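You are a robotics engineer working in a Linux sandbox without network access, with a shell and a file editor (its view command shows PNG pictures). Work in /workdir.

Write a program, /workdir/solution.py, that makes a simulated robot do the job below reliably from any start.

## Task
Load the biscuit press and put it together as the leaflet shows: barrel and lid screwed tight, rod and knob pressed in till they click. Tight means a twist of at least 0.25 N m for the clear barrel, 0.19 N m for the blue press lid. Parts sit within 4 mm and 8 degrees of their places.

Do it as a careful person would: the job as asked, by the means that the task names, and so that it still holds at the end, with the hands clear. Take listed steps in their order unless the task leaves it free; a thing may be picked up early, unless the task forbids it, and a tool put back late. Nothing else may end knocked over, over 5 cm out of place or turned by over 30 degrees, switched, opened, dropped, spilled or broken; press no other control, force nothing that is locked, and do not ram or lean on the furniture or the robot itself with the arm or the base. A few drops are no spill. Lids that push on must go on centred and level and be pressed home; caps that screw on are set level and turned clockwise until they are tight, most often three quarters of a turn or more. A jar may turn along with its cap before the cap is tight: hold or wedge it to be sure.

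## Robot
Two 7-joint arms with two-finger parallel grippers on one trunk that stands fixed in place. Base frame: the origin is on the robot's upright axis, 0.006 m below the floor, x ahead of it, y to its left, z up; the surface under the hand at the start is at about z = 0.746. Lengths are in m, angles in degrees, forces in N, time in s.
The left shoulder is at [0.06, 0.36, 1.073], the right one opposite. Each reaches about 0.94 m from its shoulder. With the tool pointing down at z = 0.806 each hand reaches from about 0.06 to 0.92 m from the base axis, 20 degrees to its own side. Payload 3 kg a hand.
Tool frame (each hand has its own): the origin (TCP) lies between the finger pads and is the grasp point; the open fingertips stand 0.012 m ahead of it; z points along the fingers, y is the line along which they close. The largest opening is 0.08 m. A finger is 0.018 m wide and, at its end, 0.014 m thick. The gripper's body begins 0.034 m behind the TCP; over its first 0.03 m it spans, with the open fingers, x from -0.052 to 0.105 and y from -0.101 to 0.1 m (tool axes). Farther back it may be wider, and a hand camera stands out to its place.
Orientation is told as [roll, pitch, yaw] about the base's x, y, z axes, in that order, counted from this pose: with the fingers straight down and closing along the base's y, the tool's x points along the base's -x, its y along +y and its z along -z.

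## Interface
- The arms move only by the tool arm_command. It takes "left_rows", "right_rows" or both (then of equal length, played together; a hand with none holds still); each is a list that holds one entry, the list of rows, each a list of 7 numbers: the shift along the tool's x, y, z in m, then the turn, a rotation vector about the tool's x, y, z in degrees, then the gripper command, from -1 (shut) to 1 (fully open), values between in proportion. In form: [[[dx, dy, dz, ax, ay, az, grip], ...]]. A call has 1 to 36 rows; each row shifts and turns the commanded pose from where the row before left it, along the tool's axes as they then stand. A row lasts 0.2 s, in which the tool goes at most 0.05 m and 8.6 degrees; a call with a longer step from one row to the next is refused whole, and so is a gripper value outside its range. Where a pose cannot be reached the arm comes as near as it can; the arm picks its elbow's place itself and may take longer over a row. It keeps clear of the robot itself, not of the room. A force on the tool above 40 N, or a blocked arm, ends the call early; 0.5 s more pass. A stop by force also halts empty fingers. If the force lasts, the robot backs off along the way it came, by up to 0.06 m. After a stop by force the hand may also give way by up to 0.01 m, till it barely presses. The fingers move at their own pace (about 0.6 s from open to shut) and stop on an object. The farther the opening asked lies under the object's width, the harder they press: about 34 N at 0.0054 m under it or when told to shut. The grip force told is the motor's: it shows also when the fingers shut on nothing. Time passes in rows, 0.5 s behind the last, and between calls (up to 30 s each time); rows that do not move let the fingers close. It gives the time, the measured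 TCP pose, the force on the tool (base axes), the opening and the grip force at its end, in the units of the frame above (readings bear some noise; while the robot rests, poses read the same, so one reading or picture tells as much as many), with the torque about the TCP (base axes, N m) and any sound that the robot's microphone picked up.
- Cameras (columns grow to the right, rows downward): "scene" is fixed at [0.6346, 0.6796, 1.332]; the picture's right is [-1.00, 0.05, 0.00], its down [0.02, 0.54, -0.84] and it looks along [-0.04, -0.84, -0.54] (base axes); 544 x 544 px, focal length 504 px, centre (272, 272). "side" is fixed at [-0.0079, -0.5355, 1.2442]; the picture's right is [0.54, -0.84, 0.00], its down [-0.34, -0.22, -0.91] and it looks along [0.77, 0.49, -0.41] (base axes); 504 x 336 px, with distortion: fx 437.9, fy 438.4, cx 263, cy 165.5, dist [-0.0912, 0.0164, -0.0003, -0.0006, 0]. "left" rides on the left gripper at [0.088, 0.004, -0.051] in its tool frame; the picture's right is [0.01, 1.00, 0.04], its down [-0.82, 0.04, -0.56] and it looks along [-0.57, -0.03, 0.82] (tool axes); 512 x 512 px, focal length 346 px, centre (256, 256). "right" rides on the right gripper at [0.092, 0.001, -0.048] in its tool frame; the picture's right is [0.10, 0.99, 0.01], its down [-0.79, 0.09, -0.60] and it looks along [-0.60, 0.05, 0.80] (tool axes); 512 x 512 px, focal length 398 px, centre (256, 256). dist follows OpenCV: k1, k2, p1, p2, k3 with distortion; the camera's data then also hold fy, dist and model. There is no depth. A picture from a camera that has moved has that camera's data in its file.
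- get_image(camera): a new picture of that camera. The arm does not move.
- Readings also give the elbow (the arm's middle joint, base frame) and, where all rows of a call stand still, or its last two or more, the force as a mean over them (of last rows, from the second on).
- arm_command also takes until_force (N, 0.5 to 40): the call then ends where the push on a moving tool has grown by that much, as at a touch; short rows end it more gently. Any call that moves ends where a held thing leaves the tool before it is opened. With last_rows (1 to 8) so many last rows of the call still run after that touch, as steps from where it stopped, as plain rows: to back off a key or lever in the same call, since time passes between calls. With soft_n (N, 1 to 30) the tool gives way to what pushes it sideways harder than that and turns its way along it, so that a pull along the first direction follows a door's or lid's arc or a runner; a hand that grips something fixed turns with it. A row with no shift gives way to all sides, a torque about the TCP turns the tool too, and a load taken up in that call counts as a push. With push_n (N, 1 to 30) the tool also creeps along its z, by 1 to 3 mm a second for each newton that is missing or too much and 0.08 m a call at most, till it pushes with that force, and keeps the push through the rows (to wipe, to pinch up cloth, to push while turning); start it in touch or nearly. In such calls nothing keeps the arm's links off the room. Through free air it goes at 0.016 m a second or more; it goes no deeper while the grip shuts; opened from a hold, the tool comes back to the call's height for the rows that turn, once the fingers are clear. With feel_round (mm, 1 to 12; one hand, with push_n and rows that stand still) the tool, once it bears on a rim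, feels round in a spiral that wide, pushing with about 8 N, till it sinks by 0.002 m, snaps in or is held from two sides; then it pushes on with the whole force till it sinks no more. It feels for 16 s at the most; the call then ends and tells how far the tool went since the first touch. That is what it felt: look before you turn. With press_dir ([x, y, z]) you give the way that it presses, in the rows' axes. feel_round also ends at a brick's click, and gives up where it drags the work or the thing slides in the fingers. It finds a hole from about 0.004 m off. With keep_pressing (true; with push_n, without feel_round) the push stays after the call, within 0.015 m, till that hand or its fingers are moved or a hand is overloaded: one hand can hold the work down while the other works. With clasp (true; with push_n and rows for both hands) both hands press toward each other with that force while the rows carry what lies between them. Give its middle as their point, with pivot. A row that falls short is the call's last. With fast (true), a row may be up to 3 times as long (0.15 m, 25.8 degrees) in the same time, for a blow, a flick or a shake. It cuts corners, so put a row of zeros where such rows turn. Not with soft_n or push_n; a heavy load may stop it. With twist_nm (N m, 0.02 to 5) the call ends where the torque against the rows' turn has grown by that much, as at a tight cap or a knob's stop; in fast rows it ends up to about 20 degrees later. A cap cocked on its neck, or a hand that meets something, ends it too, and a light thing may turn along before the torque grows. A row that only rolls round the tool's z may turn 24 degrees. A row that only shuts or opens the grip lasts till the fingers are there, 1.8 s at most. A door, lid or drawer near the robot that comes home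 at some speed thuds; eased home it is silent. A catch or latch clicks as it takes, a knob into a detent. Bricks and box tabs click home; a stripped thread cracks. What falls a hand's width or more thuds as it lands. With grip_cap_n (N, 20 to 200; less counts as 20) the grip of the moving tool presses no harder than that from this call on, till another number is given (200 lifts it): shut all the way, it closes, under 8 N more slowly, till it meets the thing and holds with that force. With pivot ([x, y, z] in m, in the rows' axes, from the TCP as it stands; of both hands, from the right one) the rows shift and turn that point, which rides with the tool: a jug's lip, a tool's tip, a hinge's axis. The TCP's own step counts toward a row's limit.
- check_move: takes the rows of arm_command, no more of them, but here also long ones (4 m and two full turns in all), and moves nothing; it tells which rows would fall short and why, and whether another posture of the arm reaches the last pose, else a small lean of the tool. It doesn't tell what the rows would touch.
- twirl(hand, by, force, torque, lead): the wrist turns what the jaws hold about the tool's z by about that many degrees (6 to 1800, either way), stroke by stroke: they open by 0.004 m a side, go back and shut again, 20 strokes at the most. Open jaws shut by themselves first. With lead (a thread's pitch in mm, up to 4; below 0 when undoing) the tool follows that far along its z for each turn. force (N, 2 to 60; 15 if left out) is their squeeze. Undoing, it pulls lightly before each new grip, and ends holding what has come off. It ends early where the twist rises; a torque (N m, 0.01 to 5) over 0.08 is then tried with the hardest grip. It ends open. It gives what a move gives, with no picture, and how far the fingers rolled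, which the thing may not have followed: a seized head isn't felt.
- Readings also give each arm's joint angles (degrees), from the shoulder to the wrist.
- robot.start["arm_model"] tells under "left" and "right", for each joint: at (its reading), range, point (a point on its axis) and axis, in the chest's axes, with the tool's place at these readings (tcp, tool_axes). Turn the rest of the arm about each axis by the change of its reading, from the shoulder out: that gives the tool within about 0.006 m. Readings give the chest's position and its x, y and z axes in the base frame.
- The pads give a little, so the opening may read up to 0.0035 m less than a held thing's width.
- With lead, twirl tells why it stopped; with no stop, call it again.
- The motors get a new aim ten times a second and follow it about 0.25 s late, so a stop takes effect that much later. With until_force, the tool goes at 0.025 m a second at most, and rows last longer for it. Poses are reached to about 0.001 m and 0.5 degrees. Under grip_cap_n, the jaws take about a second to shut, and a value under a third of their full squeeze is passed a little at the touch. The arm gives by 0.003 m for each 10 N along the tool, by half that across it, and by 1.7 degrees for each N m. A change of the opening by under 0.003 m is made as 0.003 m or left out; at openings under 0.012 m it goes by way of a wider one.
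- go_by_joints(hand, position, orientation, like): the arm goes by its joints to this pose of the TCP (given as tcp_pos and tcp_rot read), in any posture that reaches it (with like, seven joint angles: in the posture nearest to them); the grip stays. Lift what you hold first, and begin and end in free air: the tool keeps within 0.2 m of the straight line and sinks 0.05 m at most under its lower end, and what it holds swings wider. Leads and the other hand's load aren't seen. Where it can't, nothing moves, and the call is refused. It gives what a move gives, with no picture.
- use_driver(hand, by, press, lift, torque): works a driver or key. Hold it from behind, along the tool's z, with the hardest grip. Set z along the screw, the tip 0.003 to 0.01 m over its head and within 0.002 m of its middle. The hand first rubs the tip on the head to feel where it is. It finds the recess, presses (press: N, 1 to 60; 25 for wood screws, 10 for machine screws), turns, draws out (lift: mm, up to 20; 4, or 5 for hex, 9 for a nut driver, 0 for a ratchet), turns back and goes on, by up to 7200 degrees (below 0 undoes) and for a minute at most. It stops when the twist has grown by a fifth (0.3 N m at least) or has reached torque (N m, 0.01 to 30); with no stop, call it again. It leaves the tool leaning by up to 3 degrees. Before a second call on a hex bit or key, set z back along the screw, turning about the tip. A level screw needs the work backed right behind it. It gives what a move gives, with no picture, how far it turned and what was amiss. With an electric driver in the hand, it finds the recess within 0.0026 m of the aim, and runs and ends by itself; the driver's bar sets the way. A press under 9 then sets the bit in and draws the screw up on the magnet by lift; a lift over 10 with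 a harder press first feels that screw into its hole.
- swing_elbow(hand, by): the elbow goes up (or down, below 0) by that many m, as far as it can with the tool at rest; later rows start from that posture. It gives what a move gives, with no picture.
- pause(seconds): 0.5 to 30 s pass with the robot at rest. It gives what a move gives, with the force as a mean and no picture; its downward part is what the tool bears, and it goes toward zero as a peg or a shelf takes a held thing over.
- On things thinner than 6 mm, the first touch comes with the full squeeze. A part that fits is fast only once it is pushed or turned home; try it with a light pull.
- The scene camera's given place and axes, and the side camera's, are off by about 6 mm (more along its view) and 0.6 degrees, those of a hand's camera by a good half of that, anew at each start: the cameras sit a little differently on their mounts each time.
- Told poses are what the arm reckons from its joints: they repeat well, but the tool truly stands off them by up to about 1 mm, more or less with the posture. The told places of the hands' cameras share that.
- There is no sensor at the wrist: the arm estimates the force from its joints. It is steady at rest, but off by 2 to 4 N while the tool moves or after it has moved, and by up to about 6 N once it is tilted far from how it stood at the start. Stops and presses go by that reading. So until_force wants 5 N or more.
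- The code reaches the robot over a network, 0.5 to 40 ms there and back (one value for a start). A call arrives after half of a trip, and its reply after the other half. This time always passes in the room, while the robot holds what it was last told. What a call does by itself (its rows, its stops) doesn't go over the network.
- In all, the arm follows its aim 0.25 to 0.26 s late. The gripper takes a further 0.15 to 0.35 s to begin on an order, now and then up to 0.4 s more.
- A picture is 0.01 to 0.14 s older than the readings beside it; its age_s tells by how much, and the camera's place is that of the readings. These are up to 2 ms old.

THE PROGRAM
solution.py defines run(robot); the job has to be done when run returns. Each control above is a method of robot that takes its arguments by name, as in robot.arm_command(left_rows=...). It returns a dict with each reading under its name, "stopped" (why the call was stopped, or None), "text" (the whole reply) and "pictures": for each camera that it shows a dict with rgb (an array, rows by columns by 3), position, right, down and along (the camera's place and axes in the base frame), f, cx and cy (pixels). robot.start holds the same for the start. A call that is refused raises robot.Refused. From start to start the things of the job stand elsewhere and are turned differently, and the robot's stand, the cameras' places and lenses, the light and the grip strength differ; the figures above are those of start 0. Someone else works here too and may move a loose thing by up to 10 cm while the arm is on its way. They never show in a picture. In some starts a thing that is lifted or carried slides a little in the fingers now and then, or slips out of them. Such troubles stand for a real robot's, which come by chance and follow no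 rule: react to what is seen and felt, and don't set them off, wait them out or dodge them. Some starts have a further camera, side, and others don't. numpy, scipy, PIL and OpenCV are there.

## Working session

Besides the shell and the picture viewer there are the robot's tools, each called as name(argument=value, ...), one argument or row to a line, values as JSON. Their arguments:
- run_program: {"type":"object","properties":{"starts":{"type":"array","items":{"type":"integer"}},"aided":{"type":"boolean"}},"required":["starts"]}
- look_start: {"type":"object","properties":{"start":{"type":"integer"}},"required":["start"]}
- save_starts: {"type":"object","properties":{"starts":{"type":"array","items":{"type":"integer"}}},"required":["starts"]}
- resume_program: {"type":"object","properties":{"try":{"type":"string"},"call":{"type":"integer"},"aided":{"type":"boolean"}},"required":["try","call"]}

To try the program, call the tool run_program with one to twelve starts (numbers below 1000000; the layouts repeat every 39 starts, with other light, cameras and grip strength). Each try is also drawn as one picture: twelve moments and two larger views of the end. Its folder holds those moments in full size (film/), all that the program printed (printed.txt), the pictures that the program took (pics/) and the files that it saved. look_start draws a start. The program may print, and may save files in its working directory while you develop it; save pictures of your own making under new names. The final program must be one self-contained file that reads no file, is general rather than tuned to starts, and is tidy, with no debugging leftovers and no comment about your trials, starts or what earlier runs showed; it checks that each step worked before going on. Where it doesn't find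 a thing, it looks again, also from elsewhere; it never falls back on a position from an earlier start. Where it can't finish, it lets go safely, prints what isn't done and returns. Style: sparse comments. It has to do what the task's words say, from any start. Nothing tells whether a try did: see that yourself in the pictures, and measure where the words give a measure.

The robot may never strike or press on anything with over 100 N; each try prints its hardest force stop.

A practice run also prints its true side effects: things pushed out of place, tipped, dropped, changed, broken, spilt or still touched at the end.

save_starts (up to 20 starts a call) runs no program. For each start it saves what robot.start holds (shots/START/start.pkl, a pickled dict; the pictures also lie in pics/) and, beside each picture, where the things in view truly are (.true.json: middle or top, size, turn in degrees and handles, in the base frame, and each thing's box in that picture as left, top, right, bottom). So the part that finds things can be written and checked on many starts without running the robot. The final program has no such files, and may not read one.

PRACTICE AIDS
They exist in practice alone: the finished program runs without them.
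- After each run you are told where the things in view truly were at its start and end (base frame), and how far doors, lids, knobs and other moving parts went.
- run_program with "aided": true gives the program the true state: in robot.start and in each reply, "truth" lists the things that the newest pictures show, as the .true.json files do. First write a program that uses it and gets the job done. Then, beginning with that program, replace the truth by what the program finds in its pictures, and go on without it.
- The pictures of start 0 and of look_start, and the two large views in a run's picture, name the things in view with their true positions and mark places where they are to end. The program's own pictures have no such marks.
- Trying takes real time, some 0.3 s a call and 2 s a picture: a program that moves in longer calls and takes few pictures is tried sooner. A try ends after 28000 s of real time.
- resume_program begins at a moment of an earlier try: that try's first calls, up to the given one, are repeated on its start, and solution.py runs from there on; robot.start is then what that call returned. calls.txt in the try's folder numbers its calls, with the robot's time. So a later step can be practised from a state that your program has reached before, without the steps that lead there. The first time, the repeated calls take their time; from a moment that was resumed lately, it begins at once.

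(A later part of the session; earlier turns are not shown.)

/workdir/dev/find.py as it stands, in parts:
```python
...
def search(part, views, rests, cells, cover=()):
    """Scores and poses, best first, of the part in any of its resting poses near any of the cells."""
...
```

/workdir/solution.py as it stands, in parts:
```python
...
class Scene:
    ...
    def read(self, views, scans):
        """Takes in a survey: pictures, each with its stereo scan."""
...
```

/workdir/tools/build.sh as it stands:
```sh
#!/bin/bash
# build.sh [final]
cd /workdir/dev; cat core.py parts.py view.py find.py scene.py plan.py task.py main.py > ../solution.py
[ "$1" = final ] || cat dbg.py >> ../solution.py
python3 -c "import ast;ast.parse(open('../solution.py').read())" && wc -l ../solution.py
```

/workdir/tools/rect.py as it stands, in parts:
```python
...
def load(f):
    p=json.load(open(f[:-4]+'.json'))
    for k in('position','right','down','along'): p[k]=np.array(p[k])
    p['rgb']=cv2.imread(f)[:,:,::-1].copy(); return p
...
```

```bash
cd /workdir && grep "stopped" runs/104_start250/trace.txt | grep -v "left the tool" | sed 's/.*!! //' | sed 's/row [0-9]*/row N/' | sort | uniq -c | sort -n | head; python3 - <<'E'
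import re,glob
for f in sorted(glob.glob('/workdir/runs/10[34]_*/trace.txt')+glob.glob('/workdir/runs/09[46]_*/trace.txt')):
    for l in open(f):
        m=re.search(r"stopped in row \d+ ?(\(\w+ hand\))?:? ?(.*)",l)
        if m and len(m[2])>12 and 'left the tool' not in l: print(f.split('/')[-2],l.strip()[:230])
E
```

```text
      1 {'stopped': 'stopped in row N (left hand): the force on the tool passed its limit at 56 '} 
      1 {'stopped': 'stopped in row N (right hand): the torque grew by the amount asked; the com'} 
      2 {'stopped': 'stopped in row N (right hand): the torque grew by the amount asked; the co'} 
      2 {'stopped': 'stopped in row N (right hand):'} 
      6 {'stopped': 'stopped in row N (right hand)'} 
      8 {'stopped': 'stopped in row N (left hand):'} 
     17 {'stopped': 'stopped in row N (left hand): '} 
094_start209 . 490 tighten_barrel/screw r 26 737 [449.2 -14.6 929.2] [0 -0 117] F [1 1 1] Tz -0.2 0.37 oz 832.2 w 47.6 45.0 !! {'stopped': 'stopped in row 6 (right hand): the torque grew by the amount asked; the com'}
094_start209 . 815 tighten_lid/screw r 26 1241 [450.8 -17.4 858.5] [0 43 -44] F [2 0 2] Tz 0.0 0.5 oz 818.8 w 56.4 44.4 !! {'stopped': 'stopped in row 7 (right hand): the torque grew by the amount asked; the com'}
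094_start210 . 480 tighten_barrel/screw l 26 740 [487.7 26.4 935.8] [0 0 -107] F [0 0 1] Tz -0.13 0.04 oz 839.1 w 50.6 30.0 !! {'stopped': 'stopped in row 21 (left hand): the torque grew by the amount asked; the com'}
094_start210 . 783 tighten_lid/screw l 10 1231 [489.3 28.8 877.2] [0 43 56] F [0 1 -2] Tz 0.18 -0.06 oz 832.6 w 58.8 30.2 !! {'stopped': 'stopped in row 7 (left hand): the torque grew by the amount asked; the comm'}
094_start210 . 803 tighten_lid/screw l 26 1260 [489.4 27.8 875.8] [0 43 51] F [-1 -0 -1] Tz 0.16 -0.04 oz 832.5 w 59.5 30.3 !! {'stopped': 'stopped in row 20 (left hand): the torque grew by the amount asked; the com'}
094_start210 . 823 tighten_lid/screw l 26 1292 [488.6 29.3 874.2] [0 43 74] F [1 0 -2] Tz -0.17 0.17 oz 832.6 w 60.7 30.1 !! {'stopped': 'stopped in row 13 (left hand): the torque grew by the amount asked; the com'}
094_start211 . 491 tighten_barrel/screw r 26 748 [455.6 -16.7 930.7] [0 -0 86] F [-2 1 -1] Tz 0.02 -0.22 oz 836.7 w 47.5 26.1 !! {'stopped': 'stopped in row 16 (right hand): the torque grew by the amount asked; the co'}
094_start211 . 949 tighten_lid/screw r 26 1396 [455.5 -17.8 868.8] [0 42 -47] F [2 1 3] Tz 0.15 -0.22 oz 825.8 w 56.6 25.7 !! {'stopped': 'stopped in row 7 (right hand): the torque grew by the amount asked; the com'}
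094_start211 . 962 tighten_lid/screw r 26 1418 [455.0 -17.9 865.4] [-0 43 -92] F [-1 0 -0] Tz -0.05 0.07 oz 825.8 w 58.0 25.6 !! {'stopped': 'stopped in row 22 (right hand): the torque grew by the amount asked; the co'}
094_start211 . 968 tighten_lid/screw r 3 1423 [453.9 -18.0 865.2] [0 43 -100] F [-0 -0 2] Tz -0.05 -0.03 oz 825.8 w 58.0 26.1 !! {'stopped': 'stopped in row 3 (right hand): the torque grew by the amount asked; the com'}
094_start212 . 461 tighten_barrel/screw r 26 691 [454.7 -95.1 908.2] [0 0 125] F [2 -0 -2] Tz -0.07 -0.03 oz 808.6 w 50.3 39.6 !! {'stopped': 'stopped in row 3 (right hand): the torque grew by the amount asked; the com'}
094_start212 . 778 tighten_lid/screw r 26 1191 [457.1 -95.7 866.9] [0 43 -34] F [0 1 -1] Tz 0.39 0.06 oz 824.8 w 59.9 39.3 !! {'stopped': 'stopped in row 3 (right hand): the torque grew by the amount asked; the com'}
094_start213 . 450 tighten_barrel/screw l 26 653 [465.2 160.2 936.6] [0 -0 -64] F [1 2 0] Tz 0.01 -0.29 oz 837.7 w 50.2 29.7 !! {'stopped': 'stopped in row 6 (left hand): the torque grew by the amount asked; the comm'}
094_start213 . 764 tighten_lid/screw l 26 1154 [466.8 160.2 871.9] [0 43 70] F [-2 0 1] Tz 0.11 -0.21 oz 831.3 w 60.0 30.6 !! {'stopped': 'stopped in row 14 (left hand): the torque grew by the amount asked; the com'}
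094_start214 . 602 tighten_barrel/screw l 26 846 [439.3 8.6 915.7] [0 -0 -62] F [-0 1 0] Tz 0.09 0.17 oz 816.6 w 48.6 25.5 !! {'stopped': 'stopped in row 5 (left hand): the torque grew by the amount asked; the comm'}
094_start214 . 608 tighten_barrel/screw l 20 854 [439.8 8.3 914.2] [0 -0 -116] F [0 0 0] Tz -0.07 0.37 oz 815.1 w 48.6 25.0 !! {'stopped': 'stopped in row 17 (left hand): the torque grew by the amount asked; the com'}
094_start214 . 923 tighten_lid/screw l 26 1344 [442.5 10.2 872.4] [0 43 53] F [2 2 -0] Tz -0.38 0.26 oz 831.0 w 58.6 23.9 !! {'stopped': 'stopped in row 20 (left hand): the torque grew by the amount asked; the com'}
094_start215 . 451 tighten_barrel/screw r 26 650 [430.6 -64.1 1011.8] [0 -0 124] F [-2 -1 -1] Tz -0.01 -0.07 oz 914.6 w 48.6 31.2 !! {'stopped': 'stopped in row 4 (right hand): the torque grew by the amount asked; the com'}
094_start215 . 740 tighten_lid/screw r 10 1080 [430.0 -66.3 882.7] [0 43 -108] F [0 -2 1] Tz 0.09 0.0 oz 835.4 w 58.5 31.0 !! {'stopped': 'stopped in row 10 (right hand): the torque grew by the amount asked; the co'}
094_start215 . 773 tighten_lid/screw r 10 1126 [429.8 -66.3 879.5] [0 43 -107] F [0 -3 1] Tz 0.32 0.21 oz 835.4 w 58.9 31.0 !! {'stopped': 'stopped in row 10 (right hand): the torque grew by the amount asked; the co'}
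094_start215 . 785 tighten_lid/screw r 10 1140 [429.7 -66.7 878.6] [0 43 -108] F [0 -4 1] Tz 0.15 0.17 oz 835.5 w 59.3 31.4 !! {'stopped': 'stopped in row 10 (right hand): the torque grew by the amount asked; the co'}
094_start215 . 804 tighten_lid/screw r 26 1167 [430.2 -67.3 876.1] [-0 43 -88] F [-1 -0 -2] Tz -0.13 0.21 oz 835.4 w 57.8 29.0 !! {'stopped': 'stopped in row 21 (right hand): the torque grew by the amount asked; the co'}
094_start217 . 446 tighten_barrel/screw l 26 657 [490.2 0.7 913.7] [0 -0 -121] F [-2 -2 1] Tz -0.16 0.13 oz 821.4 w 45.8 41.3 !! {'stopped': 'stopped in row 25 (left hand): the torque grew by the amount asked; the com'}
094_start217 . 769 tighten_lid/screw r 26 1173 [489.7 -4.8 871.7] [0 43 -87] F [-1 -3 1] Tz -0.29 0.02 oz 831.9 w 55.9 41.0 !! {'stopped': 'stopped in row 22 (right hand): the torque grew by the amount asked; the co'}
094_start218 . 441 tighten_barrel/screw r 26 654 [480.8 -23.7 901.4] [-0 0 64] F [-1 0 -1] Tz -0.32 0.53 oz 811.9 w 44.5 26.8 !! {'stopped': 'stopped in row 24 (right hand): the torque grew by the amount asked; the co'}
094_start218 . 751 tighten_lid/screw r 26 1141 [483.7 -26.1 857.8] [0 43 -58] F [-0 2 1] Tz 0.0 0.21 oz 817.6 w 53.0 26.5 !! {'stopped': 'stopped in row 11 (right hand): the torque grew by the amount asked; the co'}
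094_start218 . 764 tighten_lid/screw r 26 1162 [481.9 -26.7 857.0] [-0 43 -96] F [1 1 1] Tz -0.05 0.22 oz 817.6 w 54.1 26.9 !! {'stopped': 'stopped in row 24 (right hand): the torque grew by the amount asked; the co'}
096_start219 . 738 tighten_barrel/screw l 26 969 [480.3 5.1 909.7] [0 0 -90] F [0 -1 -2] Tz -0.28 0.72 oz 808.9 w 49.5 44.1 !! {'stopped': 'stopped in row 15 (left hand): the torque grew by the amount asked; the com'}
096_start219 . 1097 tighten_lid/screw l 26 1529 [483.9 8.7 869.0] [0 43 44] F [0 -2 -0] Tz 0.04 0.58 oz 827.8 w 59.0 44.1 !! {'stopped': 'stopped in row 22 (left hand): the torque grew by the amount asked; the com'}
096_start219 . 1110 tighten_lid/screw l 26 1545 [482.6 9.9 869.4] [0 43 81] F [-4 -3 -1] Tz 0.0 0.66 oz 828.1 w 60.5 44.0 !! {'stopped': 'stopped in row 10 (left hand): the torque grew by the amount asked; the com'}
096_start221 . 698 tighten_barrel/screw r 26 1024 [415.8 -38.7 920.9] [-0 -0 115] F [-0 -2 -2] Tz -0.3 0.14 oz 831.9 w 44.2 40.6 !! {'stopped': 'stopped in row 7 (right hand): the torque grew by the amount asked; the com'}
096_start221 . 1015 tighten_lid/screw r 26 1520 [418.5 -39.3 853.3] [-0 43 -42] F [1 -1 -0] Tz -0.25 0.13 oz 812.5 w 53.4 40.0 !! {'stopped': 'stopped in row 6 (right hand): the torque grew by the amount asked; the com'}
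096_start222 . 453 tighten_barrel/screw l 26 684 [482.5 -1.3 907.7] [-0 -0 -54] F [-0 2 0] Tz -0.04 -0.34 oz 819.3 w 46.0 34.3 !! {'stopped': 'stopped in row 3 (left hand): the torque grew by the amount asked; the comm'}
096_start222 . 459 tighten_barrel/screw l 23 689 [481.6 -0.6 906.2] [-0 -0 -64] F [-0 2 1] Tz -0.25 0.01 oz 817.9 w 46.0 34.0 !! {'stopped': 'stopped in row 3 (left hand): the torque grew by the amount asked; the comm'}
096_start222 . 741 tighten_lid/screw r 10 1150 [481.1 -2.3 868.5] [-0 43 -88] F [0 1 -0] Tz -0.05 -0.21 oz 827.3 w 54.1 34.1 !! {'stopped': 'stopped in row 9 (right hand): the torque grew by the amount asked; the com'}
096_start222 . 775 tighten_lid/screw r 26 1200 [480.7 -3.1 865.6] [-0 43 -95] F [-0 1 -2] Tz -0.22 -0.05 oz 827.3 w 54.6 33.9 !! {'stopped': 'stopped in row 23 (right hand): the torque grew by the amount asked; the co'}
096_start222 . 794 tighten_lid/screw r 26 1218 [483.4 -2.0 864.5] [-1 43 -30] F [-3 -0 2] Tz -0.19 -0.09 oz 827.4 w 55.0 34.1 !! {'stopped': 'stopped in row 3 (right hand): the torque grew by the amount asked; the com'}
096_start223 . 449 tighten_barrel/screw r 26 666 [481.3 0.4 892.5] [0 -0 118] F [1 0 1] Tz -0.18 0.08 oz 805.8 w 42.8 24.5 !! {'stopped': 'stopped in row 6 (right hand): the torque grew by the amount asked; the com'}
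096_start223 . 853 tighten_lid/screw r 26 1278 [481.5 -4.3 849.0] [-0 43 -41] F [0 -1 -0] Tz -0.03 -0.37 oz 810.0 w 53.1 24.7 !! {'stopped': 'stopped in row 5 (right hand): the torque grew by the amount asked; the com'}
096_start224 . 490 tighten_barrel/screw r 26 731 [488.8 -8.2 955.4] [0 0 74] F [-1 -2 0] Tz 0.02 -0.01 oz 857.9 w 50.4 36.8 !! {'stopped': 'stopped in row 21 (right hand): the torque grew by the amount asked; the co'}
096_start224 . 820 tighten_lid/screw r 26 1249 [493.3 -12.1 862.0] [0 43 -50] F [-2 -2 2] Tz -0.21 0.43 oz 820.9 w 58.4 36.5 !! {'stopped': 'stopped in row 9 (right hand): the torque grew by the amount asked; the com'}
096_start225 . 470 tighten_barrel/screw l 26 724 [480.4 0.3 894.3] [-0 0 -63] F [1 1 -0] Tz -0.22 0.43 oz 808.9 w 43.2 31.4 !! {'stopped': 'stopped in row 6 (left hand): the torque grew by the amount asked; the comm'}
096_start225 . 790 tighten_lid/screw r 26 1234 [481.5 -2.2 851.8] [0 43 -71] F [-1 -2 2] Tz -0.25 0.16 oz 813.1 w 53.0 31.3 !! {'stopped': 'stopped in row 16 (right hand): the torque grew by the amount asked; the co'}
096_start225 . 796 tighten_lid/screw r 10 1239 [480.8 -1.8 851.3] [0 43 -84] F [-1 0 3] Tz -0.3 0.08 oz 813.1 w 53.0 30.5 !! {'stopped': 'stopped in row 4 (right hand): the torque grew by the amount asked; the com'}
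096_start226 . 640 tighten_barrel/screw l 26 879 [479.2 0.0 909.8] [0 0 -116] F [2 -1 -1] Tz -0.18 -0.32 oz 814.8 w 46.9 27.1 !! {'stopped': 'stopped in row 23 (left hand): the torque grew by the amount asked; the com'}
096_start226 . 653 tighten_barrel/screw l 26 892 [480.3 1.9 908.8] [0 0 -57] F [2 -1 1] Tz 0.02 -0.26 oz 813.9 w 48.6 28.2 !! {'stopped': 'stopped in row 4 (left hand): the torque grew by the amount asked; the comm'}
096_start226 . 998 tighten_lid/screw l 26 1430 [482.4 5.4 869.9] [-0 43 37] F [2 -0 0] Tz -0.22 -0.14 oz 829.5 w 57.7 27.8 !! {'stopped': 'stopped in row 25 (left hand): the torque grew by the amount asked; the com'}
096_start226 . 1010 tighten_lid/screw l 26 1442 [478.5 5.9 869.8] [0 43 106] F [3 -2 1] Tz -0.36 -0.21 oz 829.5 w 56.9 28.3 !! {'stopped': 'stopped in row 3 (left hand): the torque grew by the amount asked; the comm'}
096_start227 . 464 tighten_barrel/screw l 26 685 [480.7 -0.5 932.1] [-0 -0 -110] F [1 1 2] Tz -0.13 -0.11 oz 830.9 w 51.4 27.1 !! {'stopped': 'stopped in row 22 (left hand): the torque grew by the amount asked; the com'}
096_start227 . 791 tighten_lid/screw r 26 1224 [480.8 -6.4 865.8] [0 43 -100] F [2 -1 1] Tz 0.03 -0.62 oz 828.1 w 60.5 26.6 !! {'stopped': 'stopped in row 26 (right hand): the torque grew by the amount asked; the co'}
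096_start228 . 629 tighten_barrel/screw l 26 908 [457.7 32.2 933.4] [-0 -0 -114] F [-1 1 2] Tz -0.13 0.13 oz 831.5 w 50.3 29.8 !! {'stopped': 'stopped in row 23 (left hand): the torque grew by the amount asked; the com'}
096_start228 . 942 tighten_lid/screw l 26 1412 [457.0 34.9 867.6] [-0 43 62] F [-0 2 3] Tz -0.04 -0.19 oz 825.1 w 61.2 29.9 !! {'stopped': 'stopped in row 16 (left hand): the torque grew by the amount asked; the com'}
096_start229 . 674 tighten_barrel/screw l 26 935 [475.6 7.7 924.4] [-0 0 -80] F [-0 1 -0] Tz -0.36 0.85 oz 835.9 w 43.0 26.7 !! {'stopped': 'stopped in row 12 (left hand): the torque grew by the amount asked; the com'}
096_start229 . 1017 tighten_lid/screw l 26 1469 [475.6 9.7 854.6] [-0 43 42] F [-2 4 0] Tz 0.26 0.83 oz 815.6 w 52.2 26.7 !! {'stopped': 'stopped in row 24 (left hand): the torque grew by the amount asked; the com'}
096_start229 . 1032 tighten_lid/screw l 26 1483 [473.6 12.0 854.6] [0 43 103] F [1 0 3] Tz -0.21 1.0 oz 815.5 w 53.6 27.2 !! {'stopped': 'stopped in row 4 (left hand): the torque grew by the amount asked; the comm'}
103_start231 . 563 tighten_barrel/screw r 26 780 [457.0 -63.1 926.9] [-0 -1 79] F [2 1 -1] Tz -0.21 0.18 oz 835.9 w 44.6 27.3 !! {'stopped': 'stopped in row 19 (right hand): the torque grew by the amount asked; the co'}
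103_start231 . 881 tighten_lid/screw r 26 1267 [457.1 -67.8 858.2] [-0 43 -86] F [1 -0 0] Tz -0.46 0.48 oz 821.4 w 53.7 28.2 !! {'stopped': 'stopped in row 20 (right hand): the torque grew by the amount asked; the co'}
103_start232 . 688 tighten_barrel/screw r 26 1023 [471.5 -31.0 906.2] [0 -0 69] F [1 1 -0] Tz -0.24 1.01 oz 812.4 w 46.6 34.0 !! {'stopped': 'stopped in row 22 (right hand): the torque grew by the amount asked; the co'}
103_start232 . 998 tighten_lid/screw r 10 1483 [468.0 -32.4 867.8] [-0 43 -108] F [1 -2 1] Tz 0.09 0.54 oz 825.7 w 56.1 34.3 !! {'stopped': 'stopped in row 10 (right hand): the torque grew by the amount asked; the co'}
103_start232 . 1034 tighten_lid/screw r 26 1534 [469.9 -34.0 865.2] [-0 43 -77] F [1 -2 3] Tz -0.19 0.71 oz 825.9 w 56.4 33.7 !! {'stopped': 'stopped in row 18 (right hand): the torque grew by the amount asked; the co'}
103_start232 . 1047 tighten_lid/screw r 26 1554 [468.9 -34.5 864.9] [1 43 -94] F [1 -2 1] Tz 0.07 0.71 oz 825.5 w 56.4 33.0 !! {'stopped': 'stopped in row 23 (right hand): the torque grew by the amount asked; the co'}
103_start232 . 1067 tighten_lid/screw r 26 1583 [470.8 -34.3 864.0] [-0 43 -65] F [-0 -2 2] Tz -0.36 0.78 oz 825.7 w 55.8 34.1 !! {'stopped': 'stopped in row 13 (right hand): the torque grew by the amount asked; the co'}
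103_start232 . 1073 tighten_lid/screw r 12 1589 [469.5 -34.0 863.4] [0 43 -82] F [1 -1 2] Tz -0.24 0.79 oz 825.7 w 56.1 33.8 !! {'stopped': 'stopped in row 6 (right hand): the torque grew by the amount asked; the com'}
103_start233 . 585 tighten_barrel/screw r 26 797 [479.7 0.1 898.9] [0 0 124] F [0 -2 -1] Tz -0.25 -0.42 oz 810.7 w 44.5 35.2 !! {'stopped': 'stopped in row 3 (right hand): the torque grew by the amount asked; the com'}
103_start233 . 912 tighten_lid/screw r 26 1288 [480.4 -3.0 856.2] [0 43 -54] F [0 -2 1] Tz -0.47 -0.44 oz 816.5 w 52.8 34.7 !! {'stopped': 'stopped in row 10 (right hand): the torque grew by the amount asked; the co'}
103_start234 . 476 tighten_barrel/screw r 26 747 [478.1 -1.0 918.9] [0 0 108] F [1 1 2] Tz -0.06 0.07 oz 820.3 w 48.4 36.8 !! {'stopped': 'stopped in row 9 (right hand): the torque grew by the amount asked; the com'}
103_start234 . 818 tighten_lid/screw r 26 1301 [478.0 -3.9 875.0] [0 43 -64] F [0 -2 -2] Tz 0.07 0.27 oz 835.0 w 58.7 36.7 !! {'stopped': 'stopped in row 13 (right hand): the torque grew by the amount asked; the co'}
103_start235 . 474 tighten_barrel/screw l 26 715 [464.8 48.9 919.7] [-0 -1 -72] F [-2 -3 1] Tz -0.15 0.15 oz 820.7 w 49.3 30.2 !! {'stopped': 'stopped in row 9 (left hand): the torque grew by the amount asked; the comm'}
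103_start235 . 857 tighten_lid/screw l 26 1269 [463.5 50.6 879.3] [0 43 86] F [-2 -2 -0] Tz -0.09 0.13 oz 837.9 w 58.9 25.5 !! {'stopped': 'stopped in row 10 (left hand): the torque grew by the amount asked; the com'}
103_start236 . 654 tighten_barrel/screw l 26 949 [427.1 1.0 902.3] [-0 0 -56] F [0 -1 -1] Tz -0.14 -0.19 oz 812.0 w 45.4 28.9 !! {'stopped': 'stopped in row 4 (left hand): the torque grew by the amount asked; the comm'}
103_start236 . 965 tighten_lid/screw l 26 1425 [425.7 5.3 861.0] [0 43 78] F [0 -2 -3] Tz 0.18 -0.4 oz 820.1 w 54.6 28.9 !! {'stopped': 'stopped in row 11 (left hand): the torque grew by the amount asked; the com'}
103_start236 . 985 tighten_lid/screw l 26 1455 [424.7 4.8 859.9] [0 43 96] F [-1 -2 -4] Tz 0.06 -0.31 oz 819.9 w 54.6 29.3 !! {'stopped': 'stopped in row 5 (left hand): the torque grew by the amount asked; the comm'}
103_start237 . 816 tighten_barrel/screw r 26 1042 [427.0 -38.5 925.9] [0 0 65] F [0 2 1] Tz -0.32 0.55 oz 831.9 w 48.4 26.9 !! {'stopped': 'stopped in row 23 (right hand): the torque grew by the amount asked; the co'}
103_start237 . 829 tighten_barrel/screw r 26 1055 [425.7 -38.4 925.0] [0 1 126] F [-0 -0 1] Tz -0.19 0.31 oz 830.4 w 48.1 26.5 !! {'stopped': 'stopped in row 3 (right hand): the torque grew by the amount asked; the com'}
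103_start237 . 1161 tighten_lid/screw r 26 1577 [429.2 -41.8 861.0] [0 43 -44] F [0 0 0] Tz 0.0 0.39 oz 821.0 w 56.8 26.9 !! {'stopped': 'stopped in row 6 (right hand): the torque grew by the amount asked; the com'}
103_start238 . 768 tighten_barrel/screw r 26 1072 [455.0 -0.3 902.6] [0 0 88] F [2 -2 0] Tz -0.3 0.33 oz 805.9 w 49.1 39.0 !! {'stopped': 'stopped in row 16 (right hand): the torque grew by the amount asked; the co'}
103_start238 . 1098 tighten_lid/screw r 26 1598 [455.7 -4.2 863.2] [0 43 -93] F [2 -3 -0] Tz 0.06 0.27 oz 819.8 w 58.6 38.3 !! {'stopped': 'stopped in row 23 (right hand): the torque grew by the amount asked; the co'}
103_start239 . 523 tighten_barrel/screw l 26 786 [481.4 1.2 927.3] [0 -0 -57] F [-0 -0 -0] Tz 0.01 0.16 oz 838.2 w 44.4 25.4 !! {'stopped': 'stopped in row 4 (left hand): the torque grew by the amount asked; the comm'}
103_start239 . 812 tighten_lid/screw l 10 1222 [483.2 0.9 863.7] [0 43 28] F [0 -0 -0] Tz 0.2 -0.05 oz 819.7 w 53.2 24.4 !! {'stopped': 'stopped in row 10 (left hand): the torque grew by the amount asked; the com'}
103_start239 . 866 tighten_lid/screw l 26 1300 [481.6 2.0 860.0] [0 43 72] F [0 -2 -0] Tz -0.18 0.28 oz 819.8 w 53.8 25.1 !! {'stopped': 'stopped in row 13 (left hand): the torque grew by the amount asked; the com'}
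103_start240 . 1439 tighten_barrel/screw r 26 1941 [480.9 -0.5 1007.5] [0 0 126] F [1 -1 -0] Tz -0.25 -0.73 oz 917.8 w 47.7 38.8 !! {'stopped': 'stopped in row 3 (right hand): the torque grew by the amount asked; the com'}
103_start240 . 1765 tighten_lid/screw l 26 2440 [481.1 2.9 875.9] [0 43 45] F [-3 -0 1] Tz -0.45 0.67 oz 835.0 w 55.4 37.3 !! {'stopped': 'stopped in row 23 (left hand): the torque grew by the amount asked; the com'}
103_start241 . 507 tighten_barrel/screw l 26 781 [457.8 17.0 927.5] [-0 0 -83] F [-1 0 1] Tz -0.11 -0.23 oz 829.8 w 49.7 39.4 !! {'stopped': 'stopped in row 13 (left hand): the torque grew by the amount asked; the com'}
103_start241 . 839 tighten_lid/screw l 26 1327 [455.5 18.8 862.0] [0 43 78] F [0 -1 -2] Tz -0.09 -0.22 oz 819.3 w 57.4 38.8 !! {'stopped': 'stopped in row 11 (left hand): the torque grew by the amount asked; the com'}
103_start241 . 845 tighten_lid/screw l 14 1332 [458.7 18.0 861.4] [0 43 62] F [-3 0 -0] Tz 0.1 -0.26 oz 819.1 w 57.5 39.0 !! {'stopped': 'stopped in row 6 (left hand): the torque grew by the amount asked; the comm'}
104_start242 . 576 tighten_barrel/screw l 26 781 [384.0 93.0 915.7] [0 0 -53] F [-3 1 1] Tz -0.25 0.51 oz 814.2 w 51.0 29.6 !! {'stopped': 'stopped in row 3 (left hand): the torque grew by the amount asked; the comm'}
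104_start242 . 884 tighten_lid/screw l 26 1252 [386.2 97.0 876.0] [0 43 56] F [-3 -0 2] Tz -0.09 0.46 oz 833.8 w 59.6 25.1 !! {'stopped': 'stopped in row 20 (left hand): the torque grew by the amount asked; the com'}
104_start243 . 578 tighten_barrel/screw r 26 840 [416.3 -7.1 907.9] [0 1 87] F [1 2 0] Tz -0.2 0.41 oz 809.8 w 50.5 42.9 !! {'stopped': 'stopped in row 16 (right hand): the torque grew by the amount asked; the co'}
104_start243 . 910 tighten_lid/screw r 26 1369 [416.9 -9.6 869.1] [0 43 -76] F [-1 3 2] Tz -0.3 0.45 oz 828.7 w 60.4 43.1 !! {'stopped': 'stopped in row 17 (right hand): the torque grew by the amount asked; the co'}
104_start244 . 865 tighten_barrel/screw r 26 1106 [480.5 1.2 896.1] [-0 0 77] F [-1 1 0] Tz -0.29 0.53 oz 804.6 w 45.9 25.6 !! {'stopped': 'stopped in row 19 (right hand): the torque grew by the amount asked; the co'}
104_start244 . 1188 tighten_lid/screw r 26 1604 [479.4 -5.3 856.1] [0 43 -61] F [-2 -0 0] Tz -0.33 0.49 oz 814.7 w 55.1 30.3 !! {'stopped': 'stopped in row 12 (right hand): the torque grew by the amount asked; the co'}
104_start245 . 848 tighten_barrel/screw r 26 1181 [468.4 -32.4 897.8] [0 0 126] F [2 1 2] Tz -0.19 0.35 oz 807.5 w 46.1 40.9 !! {'stopped': 'stopped in row 3 (right hand): the torque grew by the amount asked; the com'}
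104_start245 . 1192 tighten_lid/screw r 26 1710 [467.9 -34.2 851.6] [-0 43 -95] F [2 2 -1] Tz 0.09 0.09 oz 816.4 w 54.7 41.1 !! {'stopped': 'stopped in row 23 (right hand): the torque grew by the amount asked; the co'}
104_start245 . 1205 tighten_lid/screw r 26 1724 [470.3 -33.5 851.8] [0 43 -35] F [2 2 -1] Tz -0.23 0.41 oz 816.2 w 54.7 40.8 !! {'stopped': 'stopped in row 3 (right hand): the torque grew by the amount asked; the com'}
104_start246 . 434 tighten_barrel/screw r 26 649 [482.1 0.2 892.7] [0 0 108] F [0 -1 -0] Tz -0.29 0.78 oz 803.1 w 44.5 28.7 !! {'stopped': 'stopped in row 9 (right hand): the torque grew by the amount asked; the com'}
104_start246 . 907 tighten_lid/screw r 26 1323 [481.7 -3.8 847.5] [0 43 -100] F [-3 -1 -1] Tz -0.21 0.53 oz 810.1 w 52.5 26.5 !! {'stopped': 'stopped in row 26 (right hand): the torque grew by the amount asked; the co'}
104_start247 . 448 tighten_barrel/screw r 26 676 [487.4 -1.0 998.8] [-0 -0 123] F [0 -0 -0] Tz -0.35 0.15 oz 899.9 w 48.2 33.6 !! {'stopped': 'stopped in row 4 (right hand): the torque grew by the amount asked; the com'}
104_start247 . 788 tighten_lid/screw r 26 1205 [486.6 -1.6 858.9] [-0 43 -84] F [2 -0 -3] Tz 0.03 -0.03 oz 820.5 w 58.3 34.4 !! {'stopped': 'stopped in row 20 (right hand): the torque grew by the amount asked; the co'}
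104_start248 . 491 tighten_barrel/screw r 26 742 [474.2 -7.1 897.8] [-0 0 120] F [1 0 0] Tz -0.41 -0.17 oz 805.7 w 48.0 28.0 !! {'stopped': 'stopped in row 5 (right hand): the torque grew by the amount asked; the com'}
104_start248 . 821 tighten_lid/screw r 26 1248 [474.7 -10.0 856.5] [-0 43 -102] F [1 0 -0] Tz -0.09 -0.61 oz 818.4 w 56.7 27.8 !! {'stopped': 'stopped in row 26 (right hand): the torque grew by the amount asked; the co'}
104_start249 . 603 tighten_barrel/screw l 26 854 [487.1 5.3 937.6] [0 -0 -57] F [3 1 -1] Tz -0.33 0.5 oz 838.8 w 50.6 25.5 !! {'stopped': 'stopped in row 4 (left hand): the torque grew by the amount asked; the comm'}
104_start249 . 1095 tighten_lid/screw l 26 1530 [489.3 5.8 877.2] [0 43 70] F [1 1 -1] Tz -0.22 0.17 oz 833.7 w 59.0 23.1 !! {'stopped': 'stopped in row 14 (left hand): the torque grew by the amount asked; the com'}
104_start250 . 125 grip/jaws l 1 154 [723.9 112.5 757.3] [0 0 -0] F [0 1 1] Tz 0.22 0.08 oz 1097.9 w 67.7 0.1 !! {'stopped': 'stopped in row 1 (left hand): the force on the tool passed its limit at 56 '}
104_start250 . 842 tighten_barrel/screw r 26 1238 [457.5 -6.5 960.8] [-0 0 80] F [-1 0 1] Tz -0.08 0.6 oz 866.4 w 48.5 30.1 !! {'stopped': 'stopped in row 19 (right hand): the torque grew by the amount asked; the co'}
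104_start250 . 1192 tighten_lid/screw r 26 1782 [457.1 -8.8 866.2] [0 43 -86] F [-3 -1 3] Tz -0.1 0.41 oz 824.9 w 58.1 29.3 !! {'stopped': 'stopped in row 20 (right hand): the torque grew by the amount asked; the co'}
104_start250 . 1210 tighten_lid/screw r 26 1799 [460.3 -9.0 865.9] [0 43 -32] F [-2 1 3] Tz -0.14 0.64 oz 825.1 w 56.4 27.7 !! {'stopped': 'stopped in row 3 (right hand): the torque grew by the amount asked; the com'}
104_start251 . 1113 tighten_barrel/screw l 26 1436 [489.7 40.9 1004.4] [0 0 -56] F [0 -0 0] Tz -0.24 0.25 oz 901.8 w 49.9 41.8 !! {'stopped': 'stopped in row 4 (left hand): the torque grew by the amount asked; the comm'}
104_start251 . 1454 tighten_lid/screw l 26 1959 [490.4 42.0 867.7] [0 43 97] F [-0 -0 0] Tz -0.13 0.12 oz 825.2 w 60.5 42.2 !! {'stopped': 'stopped in row 5 (left hand): the torque grew by the amount asked; the comm'}
104_start252 . 449 tighten_barrel/screw l 26 652 [465.2 158.6 938.3] [-0 0 -62] F [-1 1 1] Tz -0.44 0.31 oz 839.8 w 50.0 31.0 !! {'stopped': 'stopped in row 6 (left hand): the torque grew by the amount asked; the comm'}
104_start252 . 735 tighten_lid/screw l 10 1095 [468.5 158.3 876.0] [0 43 28] F [-1 0 1] Tz 0.21 -0.03 oz 833.5 w 59.9 31.1 !! {'stopped': 'stopped in row 10 (left hand): the torque grew by the amount asked; the com'}
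104_start252 . 782 tighten_lid/screw l 26 1165 [467.0 159.6 872.3] [-0 43 74] F [-1 1 -1] Tz 0.14 -0.06 oz 833.4 w 59.4 30.9 !! {'stopped': 'stopped in row 13 (left hand): the torque grew by the amount asked; the com'}
```

```bash
cd /workdir && grep -E "^  \. 12[1-7] |fit locate foot|spot foot" runs/104_start250/trace.txt | head -12 | sed 's/Tz [^w]*//' | cut -c1-170; python3 - <<'E'
import pickle
log=pickle.load(open('/workdir/runs/104_start250/log.pkl','rb'))[0]; last=None
for e in log:
    t=e['T'].get('foot')
    if t and e['n']<200 and t['centre']!=last: last=t['centre']; print(e['n'],t['call'],last,t.get('tilt'))
E
```

```text
   spot foot [728 113 752] z1.0 0 score 0.56 rival 0.16 err [4 -0 1] tilt 0
  fit locate foot [118, 121] moved [-1.8 1.0 0.0] rot 0.0 err [0.3 0.0 0.4] tilt 0 grow -0.1% score 0.66 0.67
  fit locate foot [118, 121] moved [-1.8 1.1 -0.0] rot 0.0 err [0.4 0.0 0.4] tilt 0 grow -0.1% score 0.77 0.80
  . 122 go/travel l 1 150 [724.7 113.7 788.5] [0 -0 -0] F [1 3 -2] w 73.9 0.1  [11 50 12 86 -13 44 27]
  . 123 reach/trim l 7 152 [723.7 112.4 757.4] [0 0 -0] F [-1 2 1] w 73.9 0.1  
  . 124 grip/jaws l 1 153 [723.7 112.3 757.2] [0 0 -0] F [-1 2 1] w 62.0 0.1  
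  . 125 grip/jaws l 1 154 [723.9 112.5 757.3] [0 0 -0] F [0 1 1] w 67.7 0.1 !! {'stopped': 'stopped in row 1 (left hand): the force on the tool passed its limit at 56 '} 
  . 126 pick/jaws l 1 155 [723.7 112.0 757.0] [0 0 0] F [-0 2 0] w 74.2 0.0  
  . 127 take/pick l 1 156 [723.9 112.6 788.7] [0 0 -0] F [0 3 1] w 74.2 0.1  
   spot foot [730 113 751] z1.0 0 score 0.38 rival 0.18 err [6 1 0] tilt 0
  fit locate foot [245, 248] moved [-9.7 -1.0 0.0] rot 0.0 err [0.6 0.2 0.3] tilt 0 grow -0.1% score 0.63 0.65
  fit locate foot [245, 248] moved [-10.2 -1.1 0.0] rot 0.0 err [0.2 0.0 0.3] tilt 0 grow -0.0% score 0.71 0.74
4 4 [0.724, 0.113, 0.751] 0
131 131 [0.724, 0.112, 0.751] 0
```

```bash
cd /workdir && rm -f resume.txt && bash tools/build.sh final && wc -l solution.py && python -c "import ast;ast.parse(open('solution.py').read())" && grep -n "open(\|pickle\|truth\|dbg" solution.py | head; cp solution.py final_v3.py; diff final_v2.py final_v3.py | head -80
```

```text
2187 ../solution.py
2187 solution.py
1541c1541,1544
<         arm.load = {}
---
>         dough, arm.load = self.parts["dough"] in arm.load, {}
>         for _ in range(2 * dough):  # it slides down between the pads, which keep it centred
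>             arm.jaws(arm.opening + 0.0033)
>             arm.follow([arm.aim] * 6)
1728c1731
<         for reach in (1, 2):
---
>         for reach in (1, 3):
```

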